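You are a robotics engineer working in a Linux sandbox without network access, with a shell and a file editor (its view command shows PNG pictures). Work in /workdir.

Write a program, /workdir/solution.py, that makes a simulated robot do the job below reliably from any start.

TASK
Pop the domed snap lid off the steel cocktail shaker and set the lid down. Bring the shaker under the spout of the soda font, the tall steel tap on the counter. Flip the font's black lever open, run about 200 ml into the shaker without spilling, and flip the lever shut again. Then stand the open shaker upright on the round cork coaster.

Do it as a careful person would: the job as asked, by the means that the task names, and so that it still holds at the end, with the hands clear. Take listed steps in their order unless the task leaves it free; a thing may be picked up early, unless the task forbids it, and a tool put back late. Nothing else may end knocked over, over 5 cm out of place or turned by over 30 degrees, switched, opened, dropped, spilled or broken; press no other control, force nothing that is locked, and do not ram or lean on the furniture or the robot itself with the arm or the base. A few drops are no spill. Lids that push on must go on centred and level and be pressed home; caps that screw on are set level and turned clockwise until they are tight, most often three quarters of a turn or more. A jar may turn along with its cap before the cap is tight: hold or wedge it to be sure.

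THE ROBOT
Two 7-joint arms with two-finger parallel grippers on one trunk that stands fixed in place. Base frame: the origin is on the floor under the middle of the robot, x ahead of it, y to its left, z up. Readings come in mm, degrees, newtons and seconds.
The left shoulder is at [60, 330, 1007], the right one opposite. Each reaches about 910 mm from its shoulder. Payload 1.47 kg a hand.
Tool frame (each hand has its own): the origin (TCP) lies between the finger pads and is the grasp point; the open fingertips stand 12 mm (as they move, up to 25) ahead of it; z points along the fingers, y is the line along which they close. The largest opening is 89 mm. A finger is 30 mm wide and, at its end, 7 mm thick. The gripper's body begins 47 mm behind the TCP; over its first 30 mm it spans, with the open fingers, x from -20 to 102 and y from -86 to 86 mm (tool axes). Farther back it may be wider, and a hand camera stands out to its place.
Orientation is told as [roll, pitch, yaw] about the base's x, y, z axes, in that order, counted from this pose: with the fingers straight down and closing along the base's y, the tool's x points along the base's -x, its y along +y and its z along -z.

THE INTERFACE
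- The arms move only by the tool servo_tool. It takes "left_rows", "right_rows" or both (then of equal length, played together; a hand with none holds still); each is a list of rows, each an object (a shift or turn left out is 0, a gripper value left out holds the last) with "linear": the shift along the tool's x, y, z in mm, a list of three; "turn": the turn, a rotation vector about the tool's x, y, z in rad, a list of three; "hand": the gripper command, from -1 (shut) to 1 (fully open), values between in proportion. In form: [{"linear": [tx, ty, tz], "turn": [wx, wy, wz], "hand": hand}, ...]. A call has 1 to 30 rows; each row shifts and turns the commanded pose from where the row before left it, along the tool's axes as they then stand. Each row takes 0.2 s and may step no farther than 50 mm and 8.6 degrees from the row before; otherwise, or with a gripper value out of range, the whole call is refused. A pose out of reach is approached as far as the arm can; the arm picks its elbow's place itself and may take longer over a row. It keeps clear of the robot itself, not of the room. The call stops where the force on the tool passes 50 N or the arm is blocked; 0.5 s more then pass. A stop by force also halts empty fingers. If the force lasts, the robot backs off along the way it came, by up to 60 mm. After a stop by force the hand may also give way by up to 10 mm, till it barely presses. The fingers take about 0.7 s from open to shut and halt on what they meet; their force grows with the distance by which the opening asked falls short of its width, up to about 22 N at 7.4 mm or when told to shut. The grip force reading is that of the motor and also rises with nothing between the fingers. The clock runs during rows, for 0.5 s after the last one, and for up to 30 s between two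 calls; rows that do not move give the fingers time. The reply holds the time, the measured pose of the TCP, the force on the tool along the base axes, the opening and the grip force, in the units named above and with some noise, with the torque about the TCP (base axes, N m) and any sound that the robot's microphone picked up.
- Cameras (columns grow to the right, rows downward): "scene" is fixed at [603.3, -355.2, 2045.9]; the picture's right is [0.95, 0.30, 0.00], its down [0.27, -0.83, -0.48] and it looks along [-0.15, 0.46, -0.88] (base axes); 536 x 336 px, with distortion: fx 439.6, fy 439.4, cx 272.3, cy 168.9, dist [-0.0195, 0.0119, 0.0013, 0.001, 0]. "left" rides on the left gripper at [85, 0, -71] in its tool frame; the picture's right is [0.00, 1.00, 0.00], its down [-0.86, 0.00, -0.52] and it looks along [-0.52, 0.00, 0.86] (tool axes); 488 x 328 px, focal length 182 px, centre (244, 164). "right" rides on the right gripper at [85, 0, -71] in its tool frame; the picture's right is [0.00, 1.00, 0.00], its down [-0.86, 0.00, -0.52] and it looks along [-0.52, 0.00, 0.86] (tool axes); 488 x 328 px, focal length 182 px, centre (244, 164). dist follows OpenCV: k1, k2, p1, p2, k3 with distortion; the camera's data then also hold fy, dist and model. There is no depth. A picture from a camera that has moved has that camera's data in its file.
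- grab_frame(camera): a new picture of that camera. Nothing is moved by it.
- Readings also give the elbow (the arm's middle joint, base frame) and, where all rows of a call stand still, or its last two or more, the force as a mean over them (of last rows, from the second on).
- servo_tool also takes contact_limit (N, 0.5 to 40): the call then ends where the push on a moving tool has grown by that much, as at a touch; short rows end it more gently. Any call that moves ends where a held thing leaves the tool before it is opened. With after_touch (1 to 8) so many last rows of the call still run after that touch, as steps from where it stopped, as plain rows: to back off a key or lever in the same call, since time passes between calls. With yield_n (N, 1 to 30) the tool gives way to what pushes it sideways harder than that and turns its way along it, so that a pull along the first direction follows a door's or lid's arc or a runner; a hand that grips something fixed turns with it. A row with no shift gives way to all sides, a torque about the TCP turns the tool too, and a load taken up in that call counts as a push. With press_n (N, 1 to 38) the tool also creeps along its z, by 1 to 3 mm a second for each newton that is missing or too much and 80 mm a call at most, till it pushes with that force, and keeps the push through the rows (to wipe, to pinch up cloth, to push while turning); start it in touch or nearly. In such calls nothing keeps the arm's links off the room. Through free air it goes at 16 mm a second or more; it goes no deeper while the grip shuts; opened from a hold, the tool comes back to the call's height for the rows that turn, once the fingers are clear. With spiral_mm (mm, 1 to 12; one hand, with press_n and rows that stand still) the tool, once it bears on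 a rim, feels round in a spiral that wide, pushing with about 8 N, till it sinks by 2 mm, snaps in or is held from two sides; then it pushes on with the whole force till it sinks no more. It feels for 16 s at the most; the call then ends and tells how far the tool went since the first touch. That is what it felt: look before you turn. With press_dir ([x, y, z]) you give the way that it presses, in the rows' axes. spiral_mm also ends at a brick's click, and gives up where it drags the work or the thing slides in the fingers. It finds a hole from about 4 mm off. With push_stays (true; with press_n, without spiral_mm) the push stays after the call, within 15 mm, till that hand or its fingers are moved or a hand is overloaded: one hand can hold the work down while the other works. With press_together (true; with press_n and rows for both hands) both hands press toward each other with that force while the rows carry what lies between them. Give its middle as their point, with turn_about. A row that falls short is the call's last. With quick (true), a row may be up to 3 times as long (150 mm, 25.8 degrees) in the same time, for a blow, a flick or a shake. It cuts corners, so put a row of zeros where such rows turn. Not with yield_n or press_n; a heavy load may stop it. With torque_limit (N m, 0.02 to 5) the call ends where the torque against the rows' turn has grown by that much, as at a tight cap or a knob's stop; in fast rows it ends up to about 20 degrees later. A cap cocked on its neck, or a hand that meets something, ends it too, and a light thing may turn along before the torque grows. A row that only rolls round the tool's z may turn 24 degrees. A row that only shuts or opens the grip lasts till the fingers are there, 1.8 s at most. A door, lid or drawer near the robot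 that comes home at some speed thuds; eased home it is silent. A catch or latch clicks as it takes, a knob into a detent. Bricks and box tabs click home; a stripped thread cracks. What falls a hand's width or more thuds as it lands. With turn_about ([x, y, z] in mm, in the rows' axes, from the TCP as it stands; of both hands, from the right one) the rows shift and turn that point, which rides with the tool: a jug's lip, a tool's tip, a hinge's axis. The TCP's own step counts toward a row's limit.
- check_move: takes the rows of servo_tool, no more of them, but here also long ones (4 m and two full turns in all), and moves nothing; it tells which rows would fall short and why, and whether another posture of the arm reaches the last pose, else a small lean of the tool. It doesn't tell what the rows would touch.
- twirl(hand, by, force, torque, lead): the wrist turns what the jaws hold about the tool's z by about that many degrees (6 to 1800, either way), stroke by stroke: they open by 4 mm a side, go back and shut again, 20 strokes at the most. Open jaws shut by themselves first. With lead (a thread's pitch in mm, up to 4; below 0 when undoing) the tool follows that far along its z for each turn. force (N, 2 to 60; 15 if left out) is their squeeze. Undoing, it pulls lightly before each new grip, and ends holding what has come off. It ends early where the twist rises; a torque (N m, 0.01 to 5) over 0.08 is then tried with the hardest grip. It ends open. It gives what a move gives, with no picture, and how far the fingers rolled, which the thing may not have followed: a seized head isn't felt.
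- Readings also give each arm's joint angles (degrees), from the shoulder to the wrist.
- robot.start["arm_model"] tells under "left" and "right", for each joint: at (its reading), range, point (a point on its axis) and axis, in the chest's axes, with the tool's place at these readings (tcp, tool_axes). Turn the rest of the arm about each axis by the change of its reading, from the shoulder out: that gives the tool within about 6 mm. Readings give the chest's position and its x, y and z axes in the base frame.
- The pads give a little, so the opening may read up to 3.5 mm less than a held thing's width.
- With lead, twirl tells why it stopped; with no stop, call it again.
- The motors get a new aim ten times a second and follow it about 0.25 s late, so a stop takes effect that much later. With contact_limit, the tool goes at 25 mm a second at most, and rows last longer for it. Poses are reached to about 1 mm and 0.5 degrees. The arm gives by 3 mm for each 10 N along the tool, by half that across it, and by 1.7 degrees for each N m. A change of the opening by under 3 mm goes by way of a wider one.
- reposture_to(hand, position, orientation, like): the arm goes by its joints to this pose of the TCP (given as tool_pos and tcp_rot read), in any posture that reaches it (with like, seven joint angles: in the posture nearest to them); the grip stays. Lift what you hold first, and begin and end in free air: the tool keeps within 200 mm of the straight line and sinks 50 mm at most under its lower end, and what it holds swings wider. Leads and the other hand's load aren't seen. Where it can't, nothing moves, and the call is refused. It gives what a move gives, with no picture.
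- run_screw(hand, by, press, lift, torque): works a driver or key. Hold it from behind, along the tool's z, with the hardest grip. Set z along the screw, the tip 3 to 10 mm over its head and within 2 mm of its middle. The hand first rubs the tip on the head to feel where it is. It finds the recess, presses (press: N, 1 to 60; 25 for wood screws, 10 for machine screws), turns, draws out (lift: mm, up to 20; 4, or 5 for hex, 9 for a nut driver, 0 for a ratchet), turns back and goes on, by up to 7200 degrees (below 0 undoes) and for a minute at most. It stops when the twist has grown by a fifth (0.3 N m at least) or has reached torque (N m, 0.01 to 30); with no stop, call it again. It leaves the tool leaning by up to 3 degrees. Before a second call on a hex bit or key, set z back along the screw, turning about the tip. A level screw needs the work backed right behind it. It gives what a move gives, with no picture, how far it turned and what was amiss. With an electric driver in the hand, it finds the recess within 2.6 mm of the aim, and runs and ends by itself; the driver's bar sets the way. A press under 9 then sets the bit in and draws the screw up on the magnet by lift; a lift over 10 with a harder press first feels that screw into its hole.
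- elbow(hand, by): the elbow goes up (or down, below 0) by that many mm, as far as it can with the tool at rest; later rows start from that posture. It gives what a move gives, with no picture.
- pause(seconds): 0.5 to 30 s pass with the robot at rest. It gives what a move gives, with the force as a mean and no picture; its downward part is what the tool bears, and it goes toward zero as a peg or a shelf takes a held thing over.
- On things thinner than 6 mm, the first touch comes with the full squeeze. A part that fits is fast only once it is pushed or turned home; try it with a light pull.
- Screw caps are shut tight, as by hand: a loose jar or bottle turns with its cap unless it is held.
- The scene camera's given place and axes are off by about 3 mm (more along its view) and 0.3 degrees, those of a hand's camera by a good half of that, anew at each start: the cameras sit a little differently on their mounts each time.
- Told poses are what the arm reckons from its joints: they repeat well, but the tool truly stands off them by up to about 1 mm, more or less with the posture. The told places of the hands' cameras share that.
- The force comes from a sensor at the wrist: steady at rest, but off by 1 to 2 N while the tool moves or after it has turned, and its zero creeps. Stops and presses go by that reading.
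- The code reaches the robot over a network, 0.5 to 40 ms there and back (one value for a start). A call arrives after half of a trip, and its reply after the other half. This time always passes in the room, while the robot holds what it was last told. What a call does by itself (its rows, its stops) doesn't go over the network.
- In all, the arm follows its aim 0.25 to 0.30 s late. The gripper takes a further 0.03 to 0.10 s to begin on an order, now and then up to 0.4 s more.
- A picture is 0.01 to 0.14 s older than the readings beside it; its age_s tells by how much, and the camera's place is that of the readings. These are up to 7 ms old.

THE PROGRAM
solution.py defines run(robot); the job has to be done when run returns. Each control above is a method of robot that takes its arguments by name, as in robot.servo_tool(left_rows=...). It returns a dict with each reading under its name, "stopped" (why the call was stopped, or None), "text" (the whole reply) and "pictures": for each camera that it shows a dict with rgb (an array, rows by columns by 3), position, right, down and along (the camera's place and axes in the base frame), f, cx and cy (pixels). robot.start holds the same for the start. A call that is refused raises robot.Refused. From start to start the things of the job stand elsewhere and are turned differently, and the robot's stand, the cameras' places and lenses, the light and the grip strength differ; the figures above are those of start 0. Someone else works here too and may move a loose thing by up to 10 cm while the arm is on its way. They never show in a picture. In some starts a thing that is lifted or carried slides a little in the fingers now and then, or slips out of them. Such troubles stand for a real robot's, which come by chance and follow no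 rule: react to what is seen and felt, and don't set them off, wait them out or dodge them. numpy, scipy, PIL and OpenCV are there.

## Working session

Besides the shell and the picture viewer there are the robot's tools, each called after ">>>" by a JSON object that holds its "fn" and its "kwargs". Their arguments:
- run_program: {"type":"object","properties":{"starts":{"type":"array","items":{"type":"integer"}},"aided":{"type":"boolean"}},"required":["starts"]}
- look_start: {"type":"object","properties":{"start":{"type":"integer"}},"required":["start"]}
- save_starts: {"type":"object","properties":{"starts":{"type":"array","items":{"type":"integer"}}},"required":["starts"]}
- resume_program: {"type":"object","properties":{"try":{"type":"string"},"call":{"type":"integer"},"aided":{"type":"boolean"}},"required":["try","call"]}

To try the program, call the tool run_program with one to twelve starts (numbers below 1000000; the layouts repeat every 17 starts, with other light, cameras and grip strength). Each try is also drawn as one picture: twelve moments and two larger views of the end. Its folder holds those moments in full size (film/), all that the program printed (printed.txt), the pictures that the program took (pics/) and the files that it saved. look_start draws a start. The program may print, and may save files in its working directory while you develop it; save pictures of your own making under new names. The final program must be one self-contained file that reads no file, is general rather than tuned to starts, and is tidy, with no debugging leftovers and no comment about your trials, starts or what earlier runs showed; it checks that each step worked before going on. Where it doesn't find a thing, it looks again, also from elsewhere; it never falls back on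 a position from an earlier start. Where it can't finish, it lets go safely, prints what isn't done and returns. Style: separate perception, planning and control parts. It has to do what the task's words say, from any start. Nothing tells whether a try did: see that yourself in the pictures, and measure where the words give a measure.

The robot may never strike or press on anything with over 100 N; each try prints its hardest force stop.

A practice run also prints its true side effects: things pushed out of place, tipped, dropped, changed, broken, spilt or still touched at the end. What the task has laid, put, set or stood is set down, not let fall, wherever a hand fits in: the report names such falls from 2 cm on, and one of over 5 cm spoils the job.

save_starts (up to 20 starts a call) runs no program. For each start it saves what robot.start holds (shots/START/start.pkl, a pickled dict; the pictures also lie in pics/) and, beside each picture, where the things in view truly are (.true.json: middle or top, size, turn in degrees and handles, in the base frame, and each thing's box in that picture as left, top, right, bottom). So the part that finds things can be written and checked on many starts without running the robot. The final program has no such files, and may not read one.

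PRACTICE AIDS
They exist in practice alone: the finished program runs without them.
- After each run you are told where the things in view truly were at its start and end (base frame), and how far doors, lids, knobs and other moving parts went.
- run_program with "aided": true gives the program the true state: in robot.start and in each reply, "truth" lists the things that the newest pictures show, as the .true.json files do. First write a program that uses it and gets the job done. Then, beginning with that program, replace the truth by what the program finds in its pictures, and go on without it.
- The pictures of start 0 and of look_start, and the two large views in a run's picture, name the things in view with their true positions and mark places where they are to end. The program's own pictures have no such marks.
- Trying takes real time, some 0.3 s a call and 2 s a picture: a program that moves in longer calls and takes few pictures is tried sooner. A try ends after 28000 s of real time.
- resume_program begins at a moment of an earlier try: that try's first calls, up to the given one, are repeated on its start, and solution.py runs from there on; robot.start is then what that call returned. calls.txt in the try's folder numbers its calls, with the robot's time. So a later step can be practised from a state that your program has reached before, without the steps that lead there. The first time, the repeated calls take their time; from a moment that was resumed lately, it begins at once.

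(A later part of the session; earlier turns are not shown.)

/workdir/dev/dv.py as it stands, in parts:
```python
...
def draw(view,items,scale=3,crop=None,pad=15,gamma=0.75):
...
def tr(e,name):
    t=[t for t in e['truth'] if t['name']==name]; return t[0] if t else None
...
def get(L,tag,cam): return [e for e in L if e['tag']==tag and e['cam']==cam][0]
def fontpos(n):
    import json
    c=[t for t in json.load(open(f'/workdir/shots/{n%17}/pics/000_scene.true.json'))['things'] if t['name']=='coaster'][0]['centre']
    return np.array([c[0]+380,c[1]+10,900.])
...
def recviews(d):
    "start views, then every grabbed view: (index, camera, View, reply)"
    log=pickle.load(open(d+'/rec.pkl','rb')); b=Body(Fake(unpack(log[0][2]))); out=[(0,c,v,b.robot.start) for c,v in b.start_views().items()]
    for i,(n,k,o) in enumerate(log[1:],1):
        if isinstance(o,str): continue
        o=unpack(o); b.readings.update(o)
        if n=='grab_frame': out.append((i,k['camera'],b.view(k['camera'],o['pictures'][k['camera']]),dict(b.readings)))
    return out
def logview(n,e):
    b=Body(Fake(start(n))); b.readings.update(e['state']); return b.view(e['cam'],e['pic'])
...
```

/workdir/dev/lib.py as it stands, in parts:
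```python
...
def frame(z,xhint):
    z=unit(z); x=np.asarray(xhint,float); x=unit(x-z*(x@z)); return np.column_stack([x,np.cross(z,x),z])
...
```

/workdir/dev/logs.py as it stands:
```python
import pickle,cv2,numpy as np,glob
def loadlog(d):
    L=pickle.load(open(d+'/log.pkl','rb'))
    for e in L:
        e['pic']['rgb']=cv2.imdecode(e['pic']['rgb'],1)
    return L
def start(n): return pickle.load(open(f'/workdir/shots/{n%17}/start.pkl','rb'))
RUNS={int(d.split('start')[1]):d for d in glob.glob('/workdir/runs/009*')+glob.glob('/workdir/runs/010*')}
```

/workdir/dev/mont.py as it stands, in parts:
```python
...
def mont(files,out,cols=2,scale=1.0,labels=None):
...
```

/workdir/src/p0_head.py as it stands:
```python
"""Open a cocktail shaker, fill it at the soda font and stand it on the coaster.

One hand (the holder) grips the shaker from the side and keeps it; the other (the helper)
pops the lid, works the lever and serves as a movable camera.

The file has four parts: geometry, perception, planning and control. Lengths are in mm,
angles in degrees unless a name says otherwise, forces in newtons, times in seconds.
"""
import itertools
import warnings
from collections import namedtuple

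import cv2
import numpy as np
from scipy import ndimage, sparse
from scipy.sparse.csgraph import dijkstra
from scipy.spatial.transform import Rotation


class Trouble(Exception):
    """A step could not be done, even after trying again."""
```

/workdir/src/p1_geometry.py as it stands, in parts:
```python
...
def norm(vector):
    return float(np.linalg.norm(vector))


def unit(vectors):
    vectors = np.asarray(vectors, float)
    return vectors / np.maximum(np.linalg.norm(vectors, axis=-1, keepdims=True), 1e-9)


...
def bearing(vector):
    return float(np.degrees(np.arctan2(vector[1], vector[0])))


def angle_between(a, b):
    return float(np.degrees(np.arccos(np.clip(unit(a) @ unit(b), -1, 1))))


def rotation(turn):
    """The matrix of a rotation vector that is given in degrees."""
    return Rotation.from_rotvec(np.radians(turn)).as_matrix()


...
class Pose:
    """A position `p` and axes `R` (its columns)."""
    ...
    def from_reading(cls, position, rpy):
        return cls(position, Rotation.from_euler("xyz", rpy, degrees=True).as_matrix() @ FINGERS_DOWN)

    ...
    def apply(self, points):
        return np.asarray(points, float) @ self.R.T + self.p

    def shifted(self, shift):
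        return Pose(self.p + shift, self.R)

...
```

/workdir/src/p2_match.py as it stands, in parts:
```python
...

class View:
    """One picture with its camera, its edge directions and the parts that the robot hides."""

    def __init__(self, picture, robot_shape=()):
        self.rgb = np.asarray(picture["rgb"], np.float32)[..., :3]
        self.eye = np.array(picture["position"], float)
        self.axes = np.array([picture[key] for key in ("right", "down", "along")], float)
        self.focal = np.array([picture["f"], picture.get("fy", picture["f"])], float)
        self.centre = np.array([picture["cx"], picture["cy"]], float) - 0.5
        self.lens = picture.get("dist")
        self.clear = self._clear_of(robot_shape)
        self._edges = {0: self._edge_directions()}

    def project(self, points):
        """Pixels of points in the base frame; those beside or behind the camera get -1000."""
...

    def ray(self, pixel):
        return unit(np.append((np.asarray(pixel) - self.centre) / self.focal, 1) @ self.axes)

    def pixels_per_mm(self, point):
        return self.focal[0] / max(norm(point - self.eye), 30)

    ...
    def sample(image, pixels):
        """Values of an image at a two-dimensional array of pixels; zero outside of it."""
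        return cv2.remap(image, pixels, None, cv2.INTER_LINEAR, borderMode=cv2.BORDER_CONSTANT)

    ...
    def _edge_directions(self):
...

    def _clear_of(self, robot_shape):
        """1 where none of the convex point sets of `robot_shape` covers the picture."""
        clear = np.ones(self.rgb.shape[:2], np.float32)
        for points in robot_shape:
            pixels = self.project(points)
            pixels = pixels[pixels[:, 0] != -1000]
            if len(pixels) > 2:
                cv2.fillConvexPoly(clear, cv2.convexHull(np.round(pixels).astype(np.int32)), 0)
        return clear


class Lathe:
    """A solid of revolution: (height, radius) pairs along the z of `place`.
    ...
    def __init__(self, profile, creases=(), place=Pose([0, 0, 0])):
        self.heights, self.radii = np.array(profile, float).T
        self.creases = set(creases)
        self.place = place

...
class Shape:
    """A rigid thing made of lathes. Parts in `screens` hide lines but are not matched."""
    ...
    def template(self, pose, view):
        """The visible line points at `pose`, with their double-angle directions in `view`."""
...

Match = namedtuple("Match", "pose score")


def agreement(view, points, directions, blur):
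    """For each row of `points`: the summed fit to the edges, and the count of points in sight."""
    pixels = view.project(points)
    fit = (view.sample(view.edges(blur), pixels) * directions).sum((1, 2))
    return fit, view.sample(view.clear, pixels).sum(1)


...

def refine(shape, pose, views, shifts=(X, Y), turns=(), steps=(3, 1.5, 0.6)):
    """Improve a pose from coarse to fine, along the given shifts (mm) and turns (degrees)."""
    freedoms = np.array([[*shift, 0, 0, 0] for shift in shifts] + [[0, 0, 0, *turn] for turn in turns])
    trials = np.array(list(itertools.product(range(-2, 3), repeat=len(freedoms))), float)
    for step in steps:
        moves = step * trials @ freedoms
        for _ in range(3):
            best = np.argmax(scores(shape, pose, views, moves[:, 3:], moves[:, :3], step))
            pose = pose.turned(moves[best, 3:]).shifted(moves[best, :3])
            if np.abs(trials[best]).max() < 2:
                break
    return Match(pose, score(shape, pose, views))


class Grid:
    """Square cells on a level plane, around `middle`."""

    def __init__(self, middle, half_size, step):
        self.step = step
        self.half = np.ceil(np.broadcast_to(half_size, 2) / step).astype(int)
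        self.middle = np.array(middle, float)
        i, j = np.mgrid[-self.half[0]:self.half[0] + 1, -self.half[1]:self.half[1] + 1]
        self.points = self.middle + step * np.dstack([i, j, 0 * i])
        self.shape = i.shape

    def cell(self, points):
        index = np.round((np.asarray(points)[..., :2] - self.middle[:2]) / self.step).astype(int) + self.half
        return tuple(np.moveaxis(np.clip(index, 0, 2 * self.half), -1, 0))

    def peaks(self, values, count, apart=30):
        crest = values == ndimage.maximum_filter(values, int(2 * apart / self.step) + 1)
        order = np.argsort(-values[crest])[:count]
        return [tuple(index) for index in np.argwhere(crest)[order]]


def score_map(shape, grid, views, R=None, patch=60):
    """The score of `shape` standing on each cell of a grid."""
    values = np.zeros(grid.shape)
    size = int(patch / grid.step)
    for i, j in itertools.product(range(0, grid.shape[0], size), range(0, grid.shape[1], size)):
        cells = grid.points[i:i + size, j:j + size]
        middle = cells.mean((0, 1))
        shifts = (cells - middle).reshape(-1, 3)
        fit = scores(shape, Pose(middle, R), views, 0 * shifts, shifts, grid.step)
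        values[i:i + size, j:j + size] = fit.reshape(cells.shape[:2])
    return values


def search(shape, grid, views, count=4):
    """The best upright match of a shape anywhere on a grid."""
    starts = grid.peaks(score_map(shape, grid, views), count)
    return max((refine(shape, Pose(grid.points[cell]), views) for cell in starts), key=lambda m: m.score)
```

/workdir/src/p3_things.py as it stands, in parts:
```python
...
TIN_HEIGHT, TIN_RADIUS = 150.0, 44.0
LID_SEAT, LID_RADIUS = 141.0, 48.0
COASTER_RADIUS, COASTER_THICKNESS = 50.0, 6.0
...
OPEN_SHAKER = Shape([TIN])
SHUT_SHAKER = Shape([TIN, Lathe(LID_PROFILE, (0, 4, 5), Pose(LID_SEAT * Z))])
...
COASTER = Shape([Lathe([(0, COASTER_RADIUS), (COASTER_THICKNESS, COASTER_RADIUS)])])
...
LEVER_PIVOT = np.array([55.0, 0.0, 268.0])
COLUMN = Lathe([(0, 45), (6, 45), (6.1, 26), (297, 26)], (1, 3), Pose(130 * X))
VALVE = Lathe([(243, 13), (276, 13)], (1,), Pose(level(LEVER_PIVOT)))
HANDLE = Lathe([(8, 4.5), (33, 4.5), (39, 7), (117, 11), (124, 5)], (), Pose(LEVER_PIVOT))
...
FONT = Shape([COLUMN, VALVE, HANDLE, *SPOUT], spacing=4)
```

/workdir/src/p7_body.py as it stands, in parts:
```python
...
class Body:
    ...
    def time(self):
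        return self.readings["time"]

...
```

View /workdir/view/m.png

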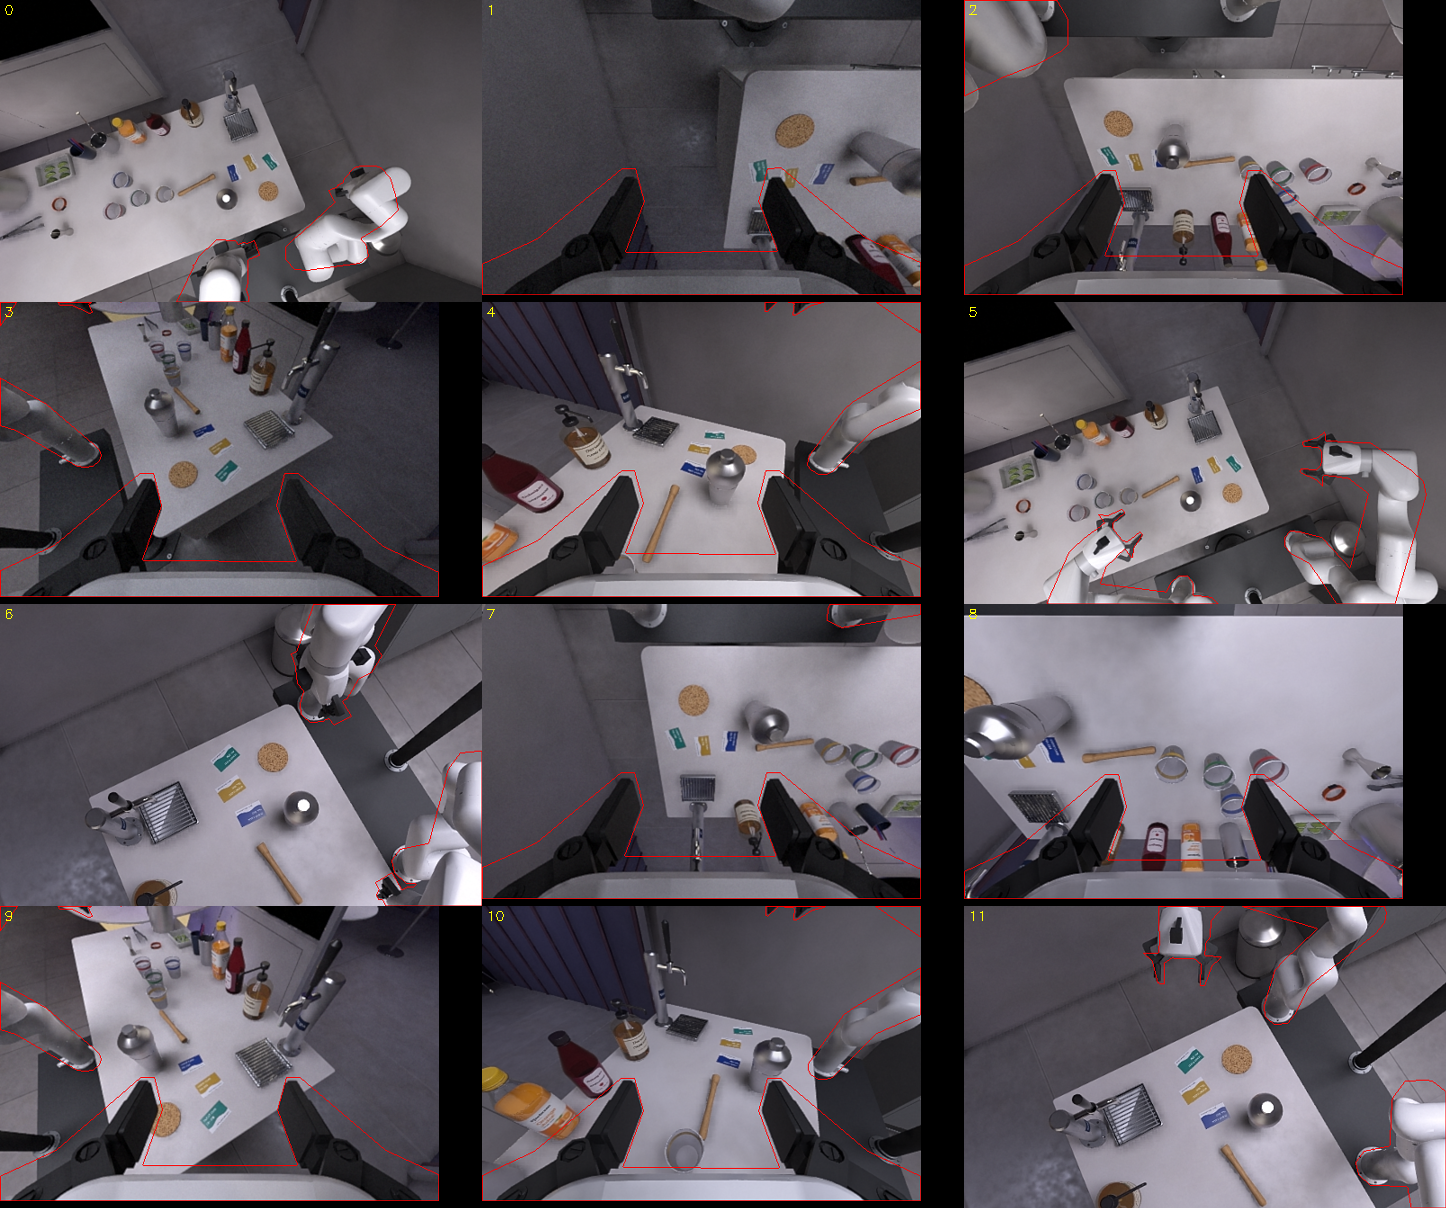

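```bash
cd /workdir; cat > dev/v6.py <<'E'
exec(open('/workdir/dev/dv.py').read())
np.set_printoptions(suppress=True,precision=2,linewidth=200)
def chroma(v):
    s=np.log(cv2.GaussianBlur(v.rgb,(0,0),1)+6); c=np.dstack([s[...,0]-s[...,1],s[...,1]-s[...,2]]); l=s[...,1]
    br=(l>np.percentile(l[v.clear>0],80))&(v.clear>0)
    return np.dstack([c-np.median(c[br],0),l-np.median(l[br])]).astype(np.float32)
for n in(4,7,11,12,13,16):
    F=fontpos(n)
    for i,c,v,_ in recviews(f'runs/011_start{n}'):
        if i==0 and c=='scene': continue
        out=[]
        for name,p,r in(('cork',F+[-380,-10,6],30),('mud',F+[-225,320,25],4),('syr',F+[120,220,30],10)):
            g=Grid(p,r,r/4); px=v.project(g.points)
            if v.sample(v.clear,px).min()>.9: s=v.sample(chroma(v),px).reshape(-1,3); out+=[name,np.median(s,0),s.std(0)] if name=='cork' else [name,np.median(s,0)]
        print(n,c,*out)
E
python3 dev/v6.py
```

```text
4 right cork [ 0.22  0.35 -0.31] [0.01 0.02 0.04] mud [ 0.01 -0.01 -0.48]
4 left cork [ 0.23  0.34 -0.46] [0.01 0.02 0.03] mud [ 0.1   0.11 -0.38] syr [ 0.03  0.09 -0.28]
4 right cork [ 0.21  0.35 -0.25] [0.01 0.02 0.04] mud [ 0.16  0.2  -0.39] syr [ 0.03  0.09 -0.28]
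4 left cork [ 0.21  0.34 -0.24] [0.05 0.1  0.15] mud [ 0.21  0.31 -0.34] syr [ 0.03  0.08 -0.15]
4 scene cork [ 0.22  0.35 -0.28] [0.01 0.03 0.02] mud [ 0.13  0.15 -0.45] syr [ 0.18  0.24 -0.9 ]
7 right cork [ 0.22  0.34 -0.33] [0.01 0.01 0.03] mud [ 0.14  0.17 -0.39] syr [ 0.03  0.09 -0.28]
7 left mud [ 0.15  0.18 -0.54]
7 right mud [ 0.18  0.25 -0.35] syr [ 0.03  0.09 -0.32]
7 left cork [ 0.01 -0.02 -0.6 ] [0.02 0.04 0.46] mud [ 0.2   0.31 -0.29] syr [ 0.03  0.08 -0.12]
7 scene cork [ 0.22  0.35 -0.32] [0.02 0.03 0.04] mud [ 0.18  0.26 -0.27] syr [ 0.3   0.46 -1.06]
11 right cork [ 0.23  0.35 -0.4 ] [0.01 0.02 0.04] mud [ 0.11  0.14 -0.33] syr [ 0.03  0.09 -0.36]
11 left cork [ 0.23  0.34 -0.46] [0.04 0.07 0.06] mud [ 0.18  0.23 -0.5 ] syr [ 0.02  0.08 -0.21]
11 right mud [ 0.18  0.24 -0.44] syr [ 0.03  0.09 -0.33]
11 left cork [ 0.02 -0.01 -0.75] [0.05 0.07 0.22] mud [ 0.23  0.32 -0.34] syr [ 0.03  0.08 -0.15]
11 scene cork [ 0.22  0.35 -0.27] [0.01 0.01 0.03] mud [ 0.19  0.27 -0.36] syr [ 0.06  0.14 -0.15]
12 right cork [ 0.22  0.36 -0.4 ] [0.01 0.01 0.04] mud [ 0.13  0.15 -0.4 ]
12 left cork [ 0.22  0.35 -0.42] [0.05 0.08 0.08] mud [ 0.17  0.22 -0.53] syr [ 0.03  0.08 -0.26]
12 right mud [ 0.18  0.23 -0.37] syr [ 0.04  0.1  -0.27]
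12 left cork [ 0.02 -0.01 -0.74] [0.06 0.09 0.26] mud [ 0.22  0.34 -0.36] syr [ 0.03  0.09 -0.13]
12 scene cork [ 0.22  0.35 -0.29] [0.02 0.03 0.03] mud [ 0.16  0.2  -0.37] syr [ 0.2   0.28 -0.79]
13 right cork [ 0.22  0.36 -0.4 ] [0.01 0.01 0.04] mud [ 0.18  0.27 -0.38] syr [ 0.03  0.09 -0.27]
13 left cork [ 0.22  0.35 -0.43] [0.04 0.06 0.07] mud [ 0.16  0.22 -0.49] syr [ 0.03  0.08 -0.21]
13 right mud [ 0.19  0.27 -0.44] syr [ 0.04  0.1  -0.31]
13 left cork [ 0.01 -0.01 -0.75] [0.05 0.09 0.25] mud [ 0.21  0.33 -0.35] syr [ 0.03  0.08 -0.1 ]
13 scene cork [ 0.22  0.35 -0.34] [0.01 0.02 0.04] mud [ 0.17  0.25 -0.3 ]
16 right cork [ 0.21  0.35 -0.38] [0.01 0.02 0.03] mud [ 0.14  0.18 -0.32] syr [ 0.03  0.09 -0.29]
16 left mud [ 0.2   0.35 -0.45]
16 right mud [ 0.16  0.23 -0.29] syr [ 0.03  0.11 -0.28]
16 left cork [ 0.   -0.02 -0.56] [0.02 0.03 0.34] mud [ 0.2   0.32 -0.25] syr [ 0.03  0.09 -0.15]
16 scene cork [ 0.22  0.36 -0.28] [0.02 0.04 0.03] mud [ 0.16  0.23 -0.3 ] syr [ 0.23  0.32 -0.94]
```

```bash
cd /workdir; python3 - <<'E'
s=open('src/p2_match.py').read()
s=s.replace('''        self.clear = self._clear_of(robot_shape)
        self._edges = {0: self._edge_directions()}
''','''        self.clear = self._clear_of(covers)
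        self._edges = {0: self._edge_directions()}
        self.tint = self._tint()
''').replace('def __init__(self, picture, robot_shape=()):','def __init__(self, picture, covers=()):')
s=s.replace('''    def _clear_of(self, robot_shape):
        """1 where none of the convex point sets of `robot_shape` covers the picture."""
        clear = np.ones(self.rgb.shape[:2], np.float32)
        for points in robot_shape:
''','''    def _tint(self):
        """Log red/green, green/blue and brightness, relative to the bright part of the picture."""
        red, green, blue = np.moveaxis(np.log(cv2.GaussianBlur(self.rgb, (0, 0), 1) + 6), -1, 0)
        tint = np.dstack([red - green, green - blue, green])
        open_part = tint[self.clear > 0] if self.clear.any() else tint[0]
        return tint - np.median(open_part[open_part[:, 2] >= np.percentile(open_part[:, 2], 80)], 0)

    def _clear_of(self, covers):
        """1 where none of the convex point sets in `covers` hides the scene."""
        clear = np.ones(self.rgb.shape[:2], np.float32)
        for points in covers:
''')
s=s.replace('''    def ray(self, pixel):
        return unit(np.append((np.asarray(pixel) - self.centre) / self.focal, 1) @ self.axes)

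''','''    def behind(self, covers):
        """The same view, with what the convex point sets in `covers` hide left out."""
        view = copy.copy(self)
        view.clear = self.clear * self._clear_of(covers)
        view._edges = {0: self._edges[0] * view.clear[..., None]}
        return view

''')
a=s.index('def agreement'); b=s.index('def refine')
s=s[:a]+'''def view_scores(shape, pose, view, moves, spread):
    """For each move (shift and turn) of `pose`: the fit to the view's edges, and the share in sight."""
    points, directions = shape.template(pose, view)
    if not len(points):
        return np.zeros((2, len(moves)))
    moved = (points - pose.p) @ rotation(moves[:, 3:]).transpose(0, 2, 1) + (pose.p + moves[:, :3])[:, None]
    pixels = view.project(moved)
    edges = view.edges(spread * view.pixels_per_mm(points.mean(0)))
    return np.array([(view.sample(edges, pixels) * directions).sum(2).mean(1), view.sample(view.clear, pixels).mean(1)])


def pooled(per_view):
    """One score from those of several views; what is hardly in sight counts as hardly fitting."""
    fit, seen = np.sum(per_view, 0)
    return fit / np.maximum(seen, min(1.2, 0.45 * len(per_view)))


def scores(shape, pose, views, moves, step):
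    spread = np.hypot(0.45 * step, CAMERA_ERROR / 2 if len(views) > 1 else 0)
    return pooled([view_scores(shape, pose, view, moves, spread) for view in views])


def score(shape, pose, views):
    """How well a shape fits at `pose` (0 to 1), allowing for each camera's mounting error."""
    best = []
    for view in views:
        reach = CAMERA_ERROR + 0.003 * norm(pose.p - view.eye)
        nudges = np.array(list(itertools.product(np.linspace(-reach, reach, 7), repeat=2))) @ view.axes[:2]
        result = view_scores(shape, pose, view, np.hstack([nudges, 0 * nudges]), 0.6)
        best.append(result[:, np.argmax(result[0])])
    return float(pooled(best))


'''+s[b:]
s=s.replace("best = np.argmax(scores(shape, pose, views, moves[:, 3:], moves[:, :3], step))","best = np.argmax(scores(shape, pose, views, moves, step))")
s=s.replace("def score_map(shape, grid, views, R=None, patch=60):","def score_map(shape, grid, views, patch=72):")
s=s.replace("fit = scores(shape, Pose(middle, R), views, 0 * shifts, shifts, grid.step)","fit = scores(shape, Pose(middle), views, np.hstack([shifts, 0 * shifts]), grid.step)")
s=s.replace('''

class View:''','''
CAMERA_ERROR = 3.0


class View:''',1)
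s=s.replace('''    def peaks(self''','''    def disc(self, radius):
        """A round mask of cells."""
        reach = np.arange(-int(radius / self.step), int(radius / self.step) + 1) * self.step
        return (np.hypot(*np.meshgrid(reach, reach)) <= radius).astype(np.uint8)

    def peaks(self''')
open('src/p2_match.py','w').write(s)
s=open('src/p0_head.py').read().replace("import itertools","import copy\nimport itertools"); open('src/p0_head.py','w').write(s)
E
cat > src/p4_find.py <<'E'
CORK_TINT = np.array([0.22, 0.35])
WORK_AREA = (np.array([540.0, 0.0, 0.0]), (390, 560))
COUNTER_HEIGHTS = np.arange(700, 1101, 16)


def work_grid(height, step):
    return Grid(WORK_AREA[0] + height * Z, WORK_AREA[1], step)


def cork_discs(grid, views):
    """For each cell, how much it looks like the middle of a cork disc with no cork round it."""
    cork, seen = np.zeros((2, *grid.shape), np.float32)
    for view in views:
        pixels = view.project(grid.points)
        clear = view.sample(view.clear, pixels)
        off = (view.sample(view.tint, pixels)[..., :2] - CORK_TINT) / (0.09, 0.14)
        cork += clear * np.exp(-(off ** 2).sum(-1))
        seen += clear
    inner = grid.disc(COASTER_RADIUS - 5)
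    ring = grid.disc(COASTER_RADIUS + 25)
    hole = grid.disc(COASTER_RADIUS + 7)
    ring = ring - np.pad(hole, (len(ring) - len(hole)) // 2)

    def share(mask):
        kernel = mask / mask.sum()
        return cv2.filter2D(cork, -1, kernel) / np.maximum(cv2.filter2D(seen, -1, kernel), 0.25 * len(views))

    return share(inner) - share(ring)


def find_coaster(views, grids):
    """The coaster's pose on one of the level grids; with several, its height is found too."""
    found = []
    for grid in grids:
        likeness = cork_discs(Grid(grid.middle + COASTER_THICKNESS * Z, grid.half * grid.step, grid.step), views)
        cell = grid.peaks(likeness, 1)[0]
        found.append((likeness[cell], grid.points[cell]))
    likeness, place = max(found, key=lambda item: item[0])
    match = refine(COASTER, Pose(place), views, (X, Y, Z) if len(grids) > 1 else (X, Y), steps=(4, 2, 1, 0.5))
    return Match(match.pose, min(match.score, likeness))


def find_font(views, grid):
    """The font's pose: first its column anywhere on the grid, then the way its spout points."""
    foot = COLUMN.place.p
    column = Shape([COLUMN], spacing=8)
    found = []
    for cell in grid.peaks(score_map(column, Grid(grid.middle - foot, grid.half * grid.step, grid.step), views), 4):
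        stand = refine(column, Pose(grid.points[cell] - foot), views, steps=(3, 1.5)).pose
        turned = [stand.turned(yaw * Z, stand.apply(foot)) for yaw in range(-90, 91, 6)]
        pose = max(turned, key=lambda pose: scores(FONT, pose, views, np.zeros((1, 6)), 7)[0])
        found.append(refine_font(pose, views))
    return max(found, key=lambda match: match.score)


def refine_font(pose, views):
    return refine(FONT, pose, views, (X, Y), (0.6 * Z,), steps=(2, 1, 0.5))


class CounterMap:
    """Where the counter is bare, and where something stands higher than a carried thing is lifted."""

    SLICE = 50.0

    def __init__(self, views, height, landmarks):
        self.grid = grid = work_grid(height, 5)
        plain = [self._plain(view) for view in views]
        regions = ndimage.label(np.any(plain, 0))[0]
        beside = np.any([self.within(place, 110) for place in landmarks], 0) & (regions > 0)
        self.bare = regions == np.bincount(regions[beside], minlength=1).argmax()
        self.tall = np.ones(grid.shape, bool)
        for view, mask in zip(views, plain):
            drop = view.eye[2] - height
            if drop > 2 * self.SLICE:
                behind = view.eye + (grid.points - view.eye) * drop / (drop - self.SLICE)
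                self.tall &= ~(mask & self.bare)[grid.cell(behind)]
        outline = np.zeros(grid.shape, np.uint8)
        cv2.fillConvexPoly(outline, cv2.convexHull(np.argwhere(self.bare.T).astype(np.int32)), 1)
        self.top = outline > 0
        self.tall &= self.top

    def _plain(self, view):
        """The cells that look like smooth, grey, light counter in this view."""
        edges = cv2.dilate(np.linalg.norm(view.edges(), axis=2), np.ones((2, 2)))
        tint = view.tint
        plain = (edges < 0.3) & (np.abs(tint[..., :2]).max(2) < 0.07) & (tint[..., 2] > -0.7) & (view.clear > 0)
        cells = view.sample(plain.astype(np.float32), view.project(self.grid.points)) > 0.9
        return cv2.morphologyEx(cells.astype(np.uint8), cv2.MORPH_OPEN, self.grid.disc(12)) > 0

    def within(self, place, radius):
        return np.linalg.norm(self.grid.points[..., :2] - place[:2], axis=2) <= radius


E
cat > dev/v7.py <<'E'
exec(open('/workdir/dev/dv.py').read())
import time
np.set_printoptions(suppress=True,precision=1,linewidth=200); ims=[]
for n in(4,7,11,12,13,16):
    F=fontpos(n); V=[v for _,_,v,_ in recviews(f'runs/011_start{n}')]; t=time.time()
    c=find_coaster(V,[work_grid(h,8) for h in COUNTER_HEIGHTS]); z=c.pose.p[2]; t1=time.time()
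    s=search(SHUT_SHAKER,work_grid(z,6),V[3:]); t2=time.time()
    f=find_font(V[3:],work_grid(z,6)); t3=time.time()
    M=CounterMap(V,z,[c.pose.p,s.pose.p])
    print(n,'C',c.pose.p-F-[-380,-10,0],round(c.score,2),'S',s.pose.p-F-[-350,190,0],round(s.score,2),'F',f.pose.p-F,round(bearing(f.pose.R[:,0]),1),round(f.score,2),np.diff([t,t1,t2,t3,time.time()]))
    im=np.dstack([M.bare*150+M.top*50,M.bare*150+M.top*50,M.tall*255]).astype(np.uint8)[::-1,::-1]; ims.append(im)
mont(ims,'view/m.png',3,2.2)
E
python3 dev/v7.py
```

```text
4 C [ 0.5 -1.5 -2. ] 0.72 S [-0.1 -1.5 -2. ] 0.51 F [ 2.5 -2.  -2. ] 0.6 0.36 [0.2 1.5 2.9 0.1]
7 C [ 3.5 -6.5 -4.5] 0.54 S [ 0.  -5.6 -4.5] 0.43 F [-1.5  1.  -4.5] 0.6 0.36 [0.2 1.5 2.9 0.1]
11 C [ 0.  -1.5 -1. ] 0.62 S [ 0.6 -1.  -1. ] 0.39 F [ 1.5 -1.  -1. ] 0.3 0.37 [0.2 1.6 2.9 0.1]
12 C [-1.5 -2.5  2.5] 0.67 S [-0.9 -0.1  2.5] 0.46 F [-1.5 -0.5  2.5] -0.6 0.37 [0.2 1.5 2.9 0.1]
13 C [ 3.5  1.5 -0.5] 0.58 S [ 0.   2.  -0.5] 0.44 F [ 1.   1.  -0.5] 0.3 0.39 [0.2 1.5 2.9 0.1]
16 C [-2.  3.  0.] 0.63 S [0.9 5.5 0. ] 0.5 F [ 3.5 -0.5  0. ] 0.0 0.37 [0.2 1.5 2.9 0.1]
```

View /workdir/view/m.png

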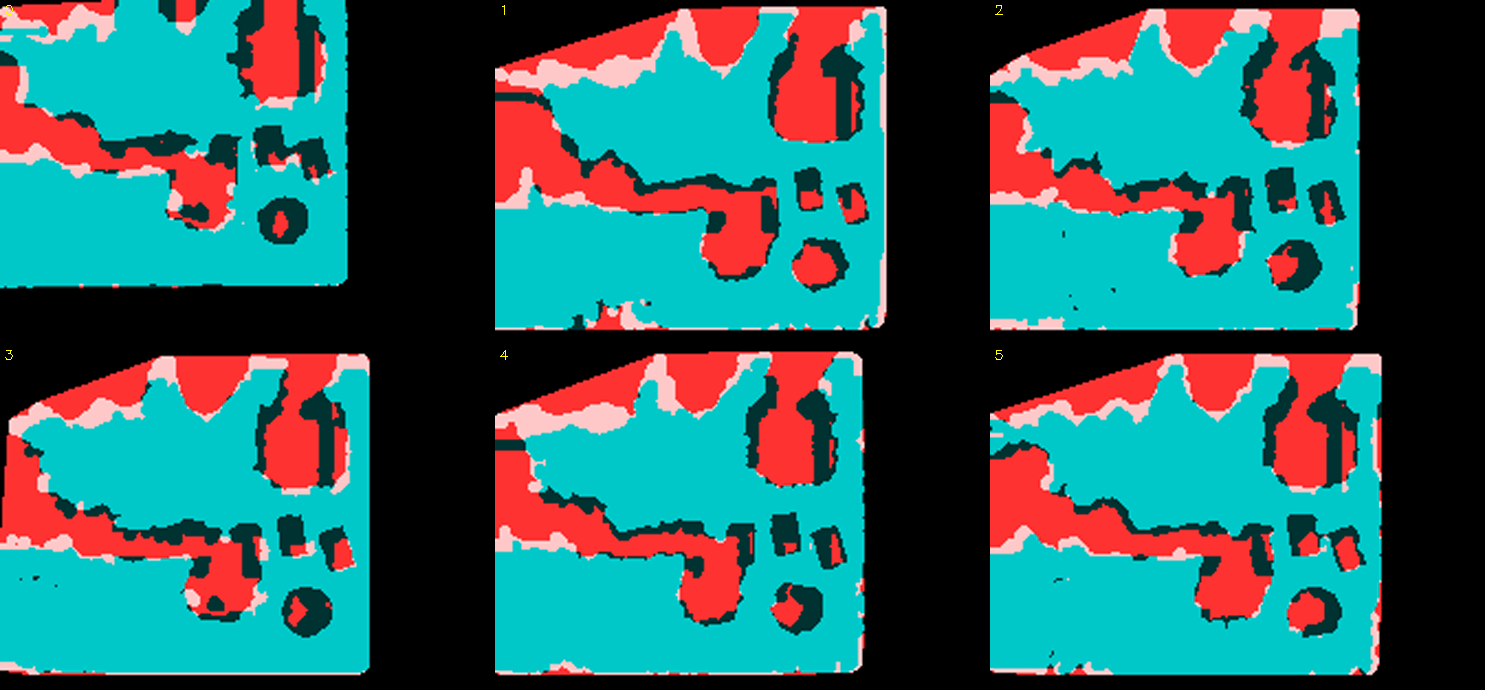

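```bash
cd /workdir; cat > dev/v8.py <<'E'
exec(open('/workdir/dev/dv.py').read())
ims=[]
CounterMap.SLICE=float(sys.argv[1])
for n in(4,7,11,12,13,16):
    F=fontpos(n); V=[v for _,_,v,_ in recviews(f'runs/011_start{n}')]
    M=CounterMap(V,900,[F+[-380,-10,0],F+[-350,190,0]])
    t=cv2.morphologyEx(ndimage.binary_fill_holes(M.tall).astype(np.uint8),cv2.MORPH_OPEN,M.grid.disc(float(sys.argv[2])))>0
    im=np.dstack([M.bare*150+M.top*50,M.bare*150+M.top*50,M.tall*100+t*155]).astype(np.uint8)
    for c in [(490,450),(515,570),(500,700),(630,630),(830,200),(360,170)]:
        i,j=M.grid.cell(F+[c[0]-710,c[1]+20,0]); cv2.circle(im,(int(j),int(i)),8,(255,255,255))
    ims.append(im[::-1,::-1])
mont(ims,'view/m.png',3,2.0)
E
python3 dev/v8.py 75 24
```

```text
(no output)
```

View /workdir/view/m.png

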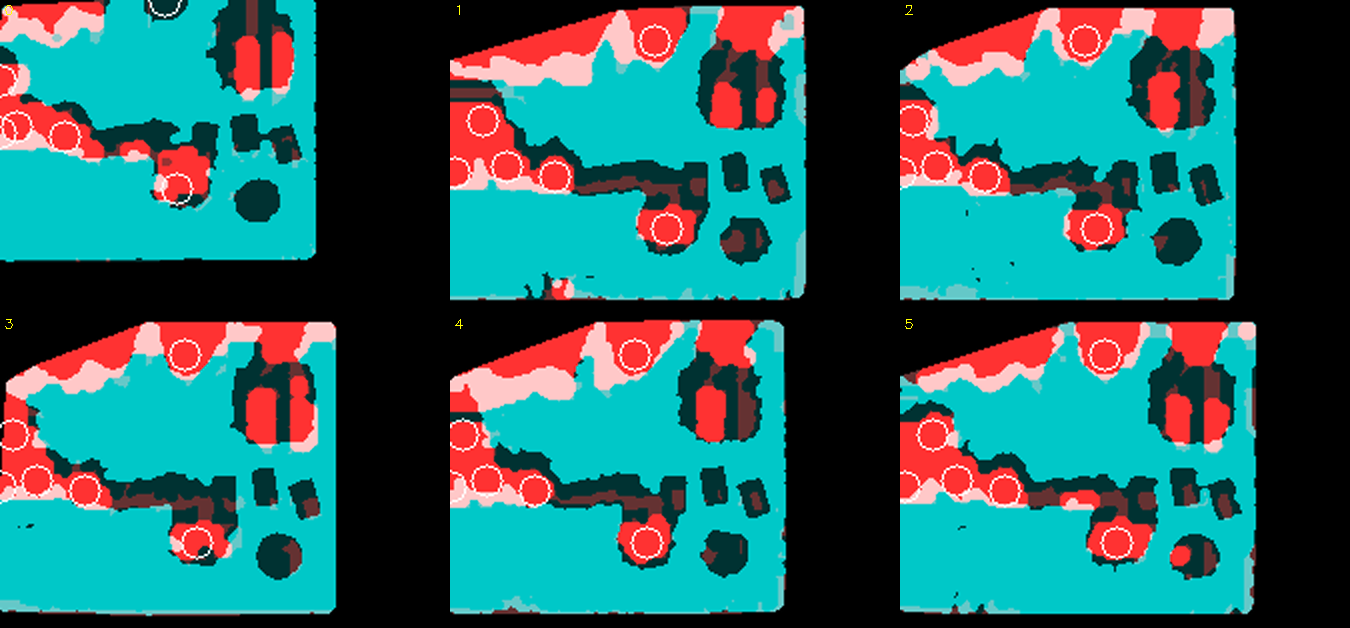

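```bash
cd /workdir; cat > src/p4_find.py <<'E'
CORK_TINT = np.array([0.22, 0.35])
WORK_MIDDLE, WORK_HALF_SIZE = np.array([590.0, 0.0, 0.0]), (450, 660)
COUNTER_HEIGHTS = np.arange(700, 1101, 16)
STRAY = 140.0  # how far from its last place a loose thing is looked for
SURE = 0.25  # the least score of a match that is believed


def work_grid(height, step):
    return Grid(WORK_MIDDLE + height * Z, WORK_HALF_SIZE, step)


def cork_discs(grid, views):
    """For each cell, how much it looks like the middle of a cork disc with no cork round it."""
    cork, seen = np.zeros((2, *grid.shape), np.float32)
    for view in views:
        pixels = view.project(grid.points + COASTER_THICKNESS * Z)
        clear = view.sample(view.clear, pixels)
        off = (view.sample(view.tint, pixels)[..., :2] - CORK_TINT) / (0.09, 0.14)
        cork += clear * np.exp(-(off ** 2).sum(-1))
        seen += clear
    outer, hole = grid.disc(COASTER_RADIUS + 25), grid.disc(COASTER_RADIUS + 7)
    ring = outer - np.pad(hole, (len(outer) - len(hole)) // 2)

    def share(mask):
        kernel = mask / mask.sum()
        return cv2.filter2D(cork, -1, kernel) / np.maximum(cv2.filter2D(seen, -1, kernel), 0.2 * len(views))

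    return share(grid.disc(COASTER_RADIUS - 3)) - share(ring)


def find_coaster(views, grids):
    """The coaster on one of the level grids; given several, its height is found as well."""
    found = []
    for grid in grids:
        likeness = cork_discs(grid, views)
        cell = grid.peaks(likeness, 1)[0]
        found.append((float(likeness[cell]), grid.points[cell]))
    likeness, place = max(found, key=lambda item: item[0])
    match = refine(COASTER, Pose(place), views, (X, Y, Z) if len(grids) > 1 else (X, Y), steps=(4, 2, 1, 0.5))
    return Match(match.pose, min(match.score, likeness))


def find_near(shape, place, views, reach=STRAY):
    """An upright shape at or round the place where it last stood."""
    return best_of([search(shape, Grid(place, reach, 4), views, patch=40), refine(shape, Pose(place), views)])


def find_font(views, grid):
    """The font: first its column anywhere on the grid, then the way its spout points."""
    column = Shape([Lathe(COLUMN_PROFILE, COLUMN.creases)], spacing=8)
    found = []
    for cell in grid.peaks(score_map(column, grid, views), 4):
        foot = refine(column, Pose(grid.points[cell]), views, steps=(3, 1.5)).pose.p
        poses = [Pose(foot - COLUMN.place.p).turned(yaw * Z, foot) for yaw in range(-90, 91, 6)]
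        pose = max(poses, key=lambda pose: scores(FONT, pose, views, np.zeros((1, 6)), 7)[0])
        found.append(refine(FONT, pose, views, (X, Y), (0.6 * Z,), steps=(2, 1, 0.5)))
    return best_of(found)


def lever_shape(angle):
    """The lever's handle alone, opened by `angle`, in the font's frame."""
    handle = Lathe(zip(HANDLE.heights, HANDLE.radii), place=HANDLE.place.turned(-angle * Y))
    return Shape([handle], screens=[VALVE], spacing=3)


def lever_angle(font, views):
    """How far the lever stands open."""
    angles = np.arange(-3.0, 44.0)
    return float(angles[np.argmax([scores(lever_shape(a), font, views, np.zeros((1, 6)), 1)[0] for a in angles])])


def grip_height(width):
    """How far above the shaker's base the pads are, told by its taper."""
    return GRIP_HEIGHT + (width - GRIP_WIDTH) / TAPER


def find_in_hand(view, tool, width):
    """The open shaker between the fingers, where it may have slid and swung."""
    across, ahead = tool.R[:, 1], tool.z
    up = np.cross(across, ahead)
    shifts = np.array([a * ahead + b * up for a in range(-18, 19, 3) for b in (-3, 0, 3)])
    moves = np.hstack([shifts, 0 * shifts])
    starts = []
    for height, tilt in itertools.product(grip_height(width) + np.arange(-18, 10, 9), range(-25, 46, 5)):
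        pose = Pose(tool.p - height * up, np.column_stack([across, ahead, up])).turned(tilt * across, tool.p)
        fit = scores(OPEN_SHAKER, pose, [view], moves, 4)
        starts.append((fit.max(), pose.shifted(shifts[fit.argmax()])))
    starts.sort(key=lambda item: -item[0])
    return best_of(refine(OPEN_SHAKER, pose, [view], (across, ahead, up), (0.7 * across,), (1.6, 0.8, 0.4), pivot=TIN_HEIGHT * Z)
                   for _, pose in starts[:3])


class CounterMap:
    """Where the counter is, where it is bare, and where something tall stands on it."""

    SLICE = 75.0

    def __init__(self, views, landmark):
        self.grid = grid = work_grid(landmark[2], 5)
        plain = [self._plain(view) for view in views]
        regions = ndimage.label(np.any(plain, 0))[0]
        beside = regions[self.within(landmark, 2 * COASTER_RADIUS) & (regions > 0)]
        self.bare = regions == np.bincount(beside, minlength=2)[1:].argmax() + 1
        outline = np.zeros(grid.shape, np.uint8)
        if self.bare.any():
            cv2.fillConvexPoly(outline, cv2.convexHull(np.argwhere(self.bare.T).astype(np.int32)), 1)
        self.top = outline > 0
        tall = self.top.copy()
        for view, mask in zip(views, plain):
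            drop = view.eye[2] - landmark[2]
            if drop > 2 * self.SLICE:
                beyond = view.eye + (grid.points - view.eye) * drop / (drop - self.SLICE)
                tall &= ~(mask & self.bare)[grid.cell(beyond)]
        self.tall = self._blobs(ndimage.binary_fill_holes(tall), 27)

    def _blobs(self, mask, radius):
        return cv2.morphologyEx(mask.astype(np.uint8), cv2.MORPH_OPEN, self.grid.disc(radius)) > 0

    def _plain(self, view):
        """The cells that look like smooth, grey, light counter in this view."""
        edges = cv2.dilate(np.linalg.norm(view.edges(), axis=2), np.ones((2, 2)))
        tint = view.tint
        plain = (edges < 0.3) & (np.abs(tint[..., :2]).max(2) < 0.07) & (tint[..., 2] > -0.7) & (view.clear > 0)
        return self._blobs(view.sample(plain.astype(np.float32), view.project(self.grid.points)) > 0.9, 12)

    def update(self, views):
        """Mark what newly stands on the counter, and return those cells."""
        seen = sum(view.sample(view.clear, view.project(self.grid.points)) > 0.9 for view in views)
        new = self._blobs(self.bare & (seen >= 2) & ~np.any([self._plain(view) for view in views], 0), 20)
        self.bare &= ~new
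        self.tall |= new
        return new

    def within(self, place, radius):
        return np.linalg.norm(self.grid.points[..., :2] - place[:2], axis=2) <= radius

    def distance_to(self, mask):
        return ndimage.distance_transform_edt(~mask) * self.grid.step if mask.any() else np.full(mask.shape, 999.0)

    def search_grid(self, step):
        """A grid over the counter's top."""
        points = self.grid.points[self.top] if self.top.any() else self.grid.points.reshape(-1, 3)
        return Grid((points.min(0) + points.max(0)) / 2, np.ptp(points, axis=0)[:2] / 2, step)


E
python3 - <<'E'
s=open('/workdir/src/p2_match.py').read()
s=s.replace("np.array(profile, float).T","np.array(list(profile), float).T")
s=s.replace('''Match = namedtuple("Match", "pose score")
''','''Match = namedtuple("Match", "pose score")


def best_of(matches):
    return max(matches, key=lambda match: match.score)
''')
a=s.index('def refine'); b=s.index('class Grid')
s=s[:a]+'''def refine(shape, pose, views, shifts=(X, Y), turns=(), steps=(3, 1.5, 0.6), pivot=0 * Z):
    """Improve a pose from coarse to fine by the given shifts, and turns about the shape's `pivot`."""
    arm = pose.R @ pivot
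    freedoms = np.array([[*shift, 0, 0, 0] for shift in shifts]
                        + [[*np.cross(arm, np.radians(turn)), *turn] for turn in turns])
    trials = np.array(list(itertools.product(range(-2, 3), repeat=len(freedoms))), float)
    trials = trials[np.argsort(np.abs(trials).sum(1))]
    for step in steps:
        moves = step * trials @ freedoms
        for _ in range(3):
            best = np.argmax(scores(shape, pose, views, moves, step))
            pose = pose.turned(moves[best, 3:]).shifted(moves[best, :3])
            if np.abs(trials[best]).max() < 2:
                break
    return Match(pose, score(shape, pose, views))


'''+s[b:]
a=s.index('def search(')
s=s[:a]+'''def search(shape, grid, views, patch=72):
    """The best upright match of a shape anywhere on a grid."""
    starts = grid.peaks(score_map(shape, grid, views, patch), 4)
    return best_of(refine(shape, Pose(grid.points[cell]), views) for cell in starts)


'''
open('/workdir/src/p2_match.py','w').write(s)
s=open('/workdir/src/p3_things.py').read()
s=s.replace("COLUMN = Lathe([(0, 45), (6, 45), (6.1, 26), (297, 26)], (1, 3), Pose(130 * X))","COLUMN_PROFILE = [(0, 45), (6, 45), (6.1, 26), (297, 26)]\nCOLUMN = Lathe(COLUMN_PROFILE, (1, 3), Pose(130 * X))")
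s=s.replace("LID_SEAT, LID_RADIUS","GRIP_HEIGHT, GRIP_WIDTH, TAPER = 75.0, 76.7, 0.157  # where it is held, its width there, and per mm higher\nLID_SEAT, LID_RADIUS")
open('/workdir/src/p3_things.py','w').write(s)
E
cat > dev/v9.py <<'E'
exec(open('/workdir/dev/dv.py').read())
import time
np.set_printoptions(suppress=True,precision=1,linewidth=200); ims=[]
for n in map(int,sys.argv[1:]):
    L=loadlog(RUNS[n])
    for tag in('open','carry','under','above'):
        e=get(L,tag,'left') if any(e['tag']==tag for e in L) else None
        t=e and tr(e,'cocktail shaker')
        if not t: continue
        v=logview(n,e); s=e['state']; tool=Pose.from_reading(s['left_tool_pos'],s['left_tcp_rot']); t0=time.time()
        m=find_in_hand(v,tool,s['left_width']); c=m.pose.apply(75*Z)
        print(n,tag,'w',s['left_width'],'dz',round(t['centre'][2]-tool.p[2]),'err',(c-t['centre'])@tool.R,'tilt %.1f'%angle_between(m.pose.z,Z),t['tilt'],'sc %.2f'%m.score,'%.1fs'%(time.time()-t0))
        if tag=='under': ims.append(draw(v,[(OPEN_SHAKER,m.pose)],1))
mont(ims,'view/m.png',3,1.0)
E
python3 dev/v9.py 2 4 5 8 10 13
```

```text
2 open w 76.8 dz 0 err [ -2.1  -0.6 -26.3] tilt 7.9 0 sc 0.55 0.1s
2 carry w 76.8 dz 0 err [-0.4 -1.3 -0. ] tilt 0.8 0 sc 0.54 0.1s
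2 under w 76.8 dz 0 err [-1.1  0.1  1. ] tilt 0.6 0 sc 0.53 0.1s
2 above w 76.8 dz 0 err [-0.5 -0.5  0.7] tilt 0.4 0 sc 0.54 0.1s
4 open w 76.7 dz 0 err [ 2.1  1.2 -2.2] tilt 0.3 0 sc 0.60 0.1s
4 carry w 74.8 dz 13 err [ 2.2 -2.  -2.1] tilt 1.4 2 sc 0.52 0.2s
4 under w 74.5 dz 16 err [ 1.3 -4.9 -6.1] tilt 1.9 2 sc 0.46 0.2s
4 above w 73.6 dz 19 err [-0.5 -0.5  5.8] tilt 10.1 3 sc 0.30 0.1s
5 open w 76.8 dz 0 err [-0.5 -2.   0.4] tilt 0.3 0 sc 0.54 0.1s
5 carry w 78.9 dz -16 err [-0.3 -1.3  0. ] tilt 0.2 1 sc 0.53 0.2s
5 under w 78.9 dz -16 err [-0.3 -1.6 -0.2] tilt 0.4 0 sc 0.53 0.2s
5 above w 78.9 dz -15 err [-0.8 -0.8  0.4] tilt 0.4 1 sc 0.51 0.1s
8 open w 76.9 dz 0 err [ 1.6 -0.2 -2.6] tilt 0.6 0 sc 0.58 0.1s
8 carry w 78.4 dz -11 err [ 0.8 -3.2 -2.8] tilt 2.3 3 sc 0.47 0.2s
8 under w 80.8 dz -16 err [ 0.2 -7.5 -7.9] tilt 35.1 29 sc 0.27 0.2s
8 above w 79.9 dz -19 err [ 1.4 -0.6 -1.3] tilt 7.4 7 sc 0.55 0.2s
10 open w 76.8 dz 0 err [-1.7  0.7 -1.9] tilt 0.3 0 sc 0.53 0.2s
10 carry w 80.8 dz -24 err [  2.5  -0.3 -11.8] tilt 19.1 5 sc 0.47 0.1s
10 under w 80.3 dz -48 err [18.8 -9.4 46. ] tilt 4.1 65 sc 0.19 0.2s
13 open w 76.8 dz -1 err [ 0.   0.1 -1. ] tilt 0.4 0 sc 0.51 0.2s
13 carry w 80.7 dz -27 err [  3.    0.5 -15.6] tilt 6.7 3 sc 0.47 0.1s
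13 under w 80.7 dz -21 err [-0.4  1.3 -1.8] tilt 19.1 19 sc 0.36 0.2s
13 above w 80.3 dz -25 err [-5.8 -7.2 16.9] tilt 14.3 1 sc 0.51 0.2s
```

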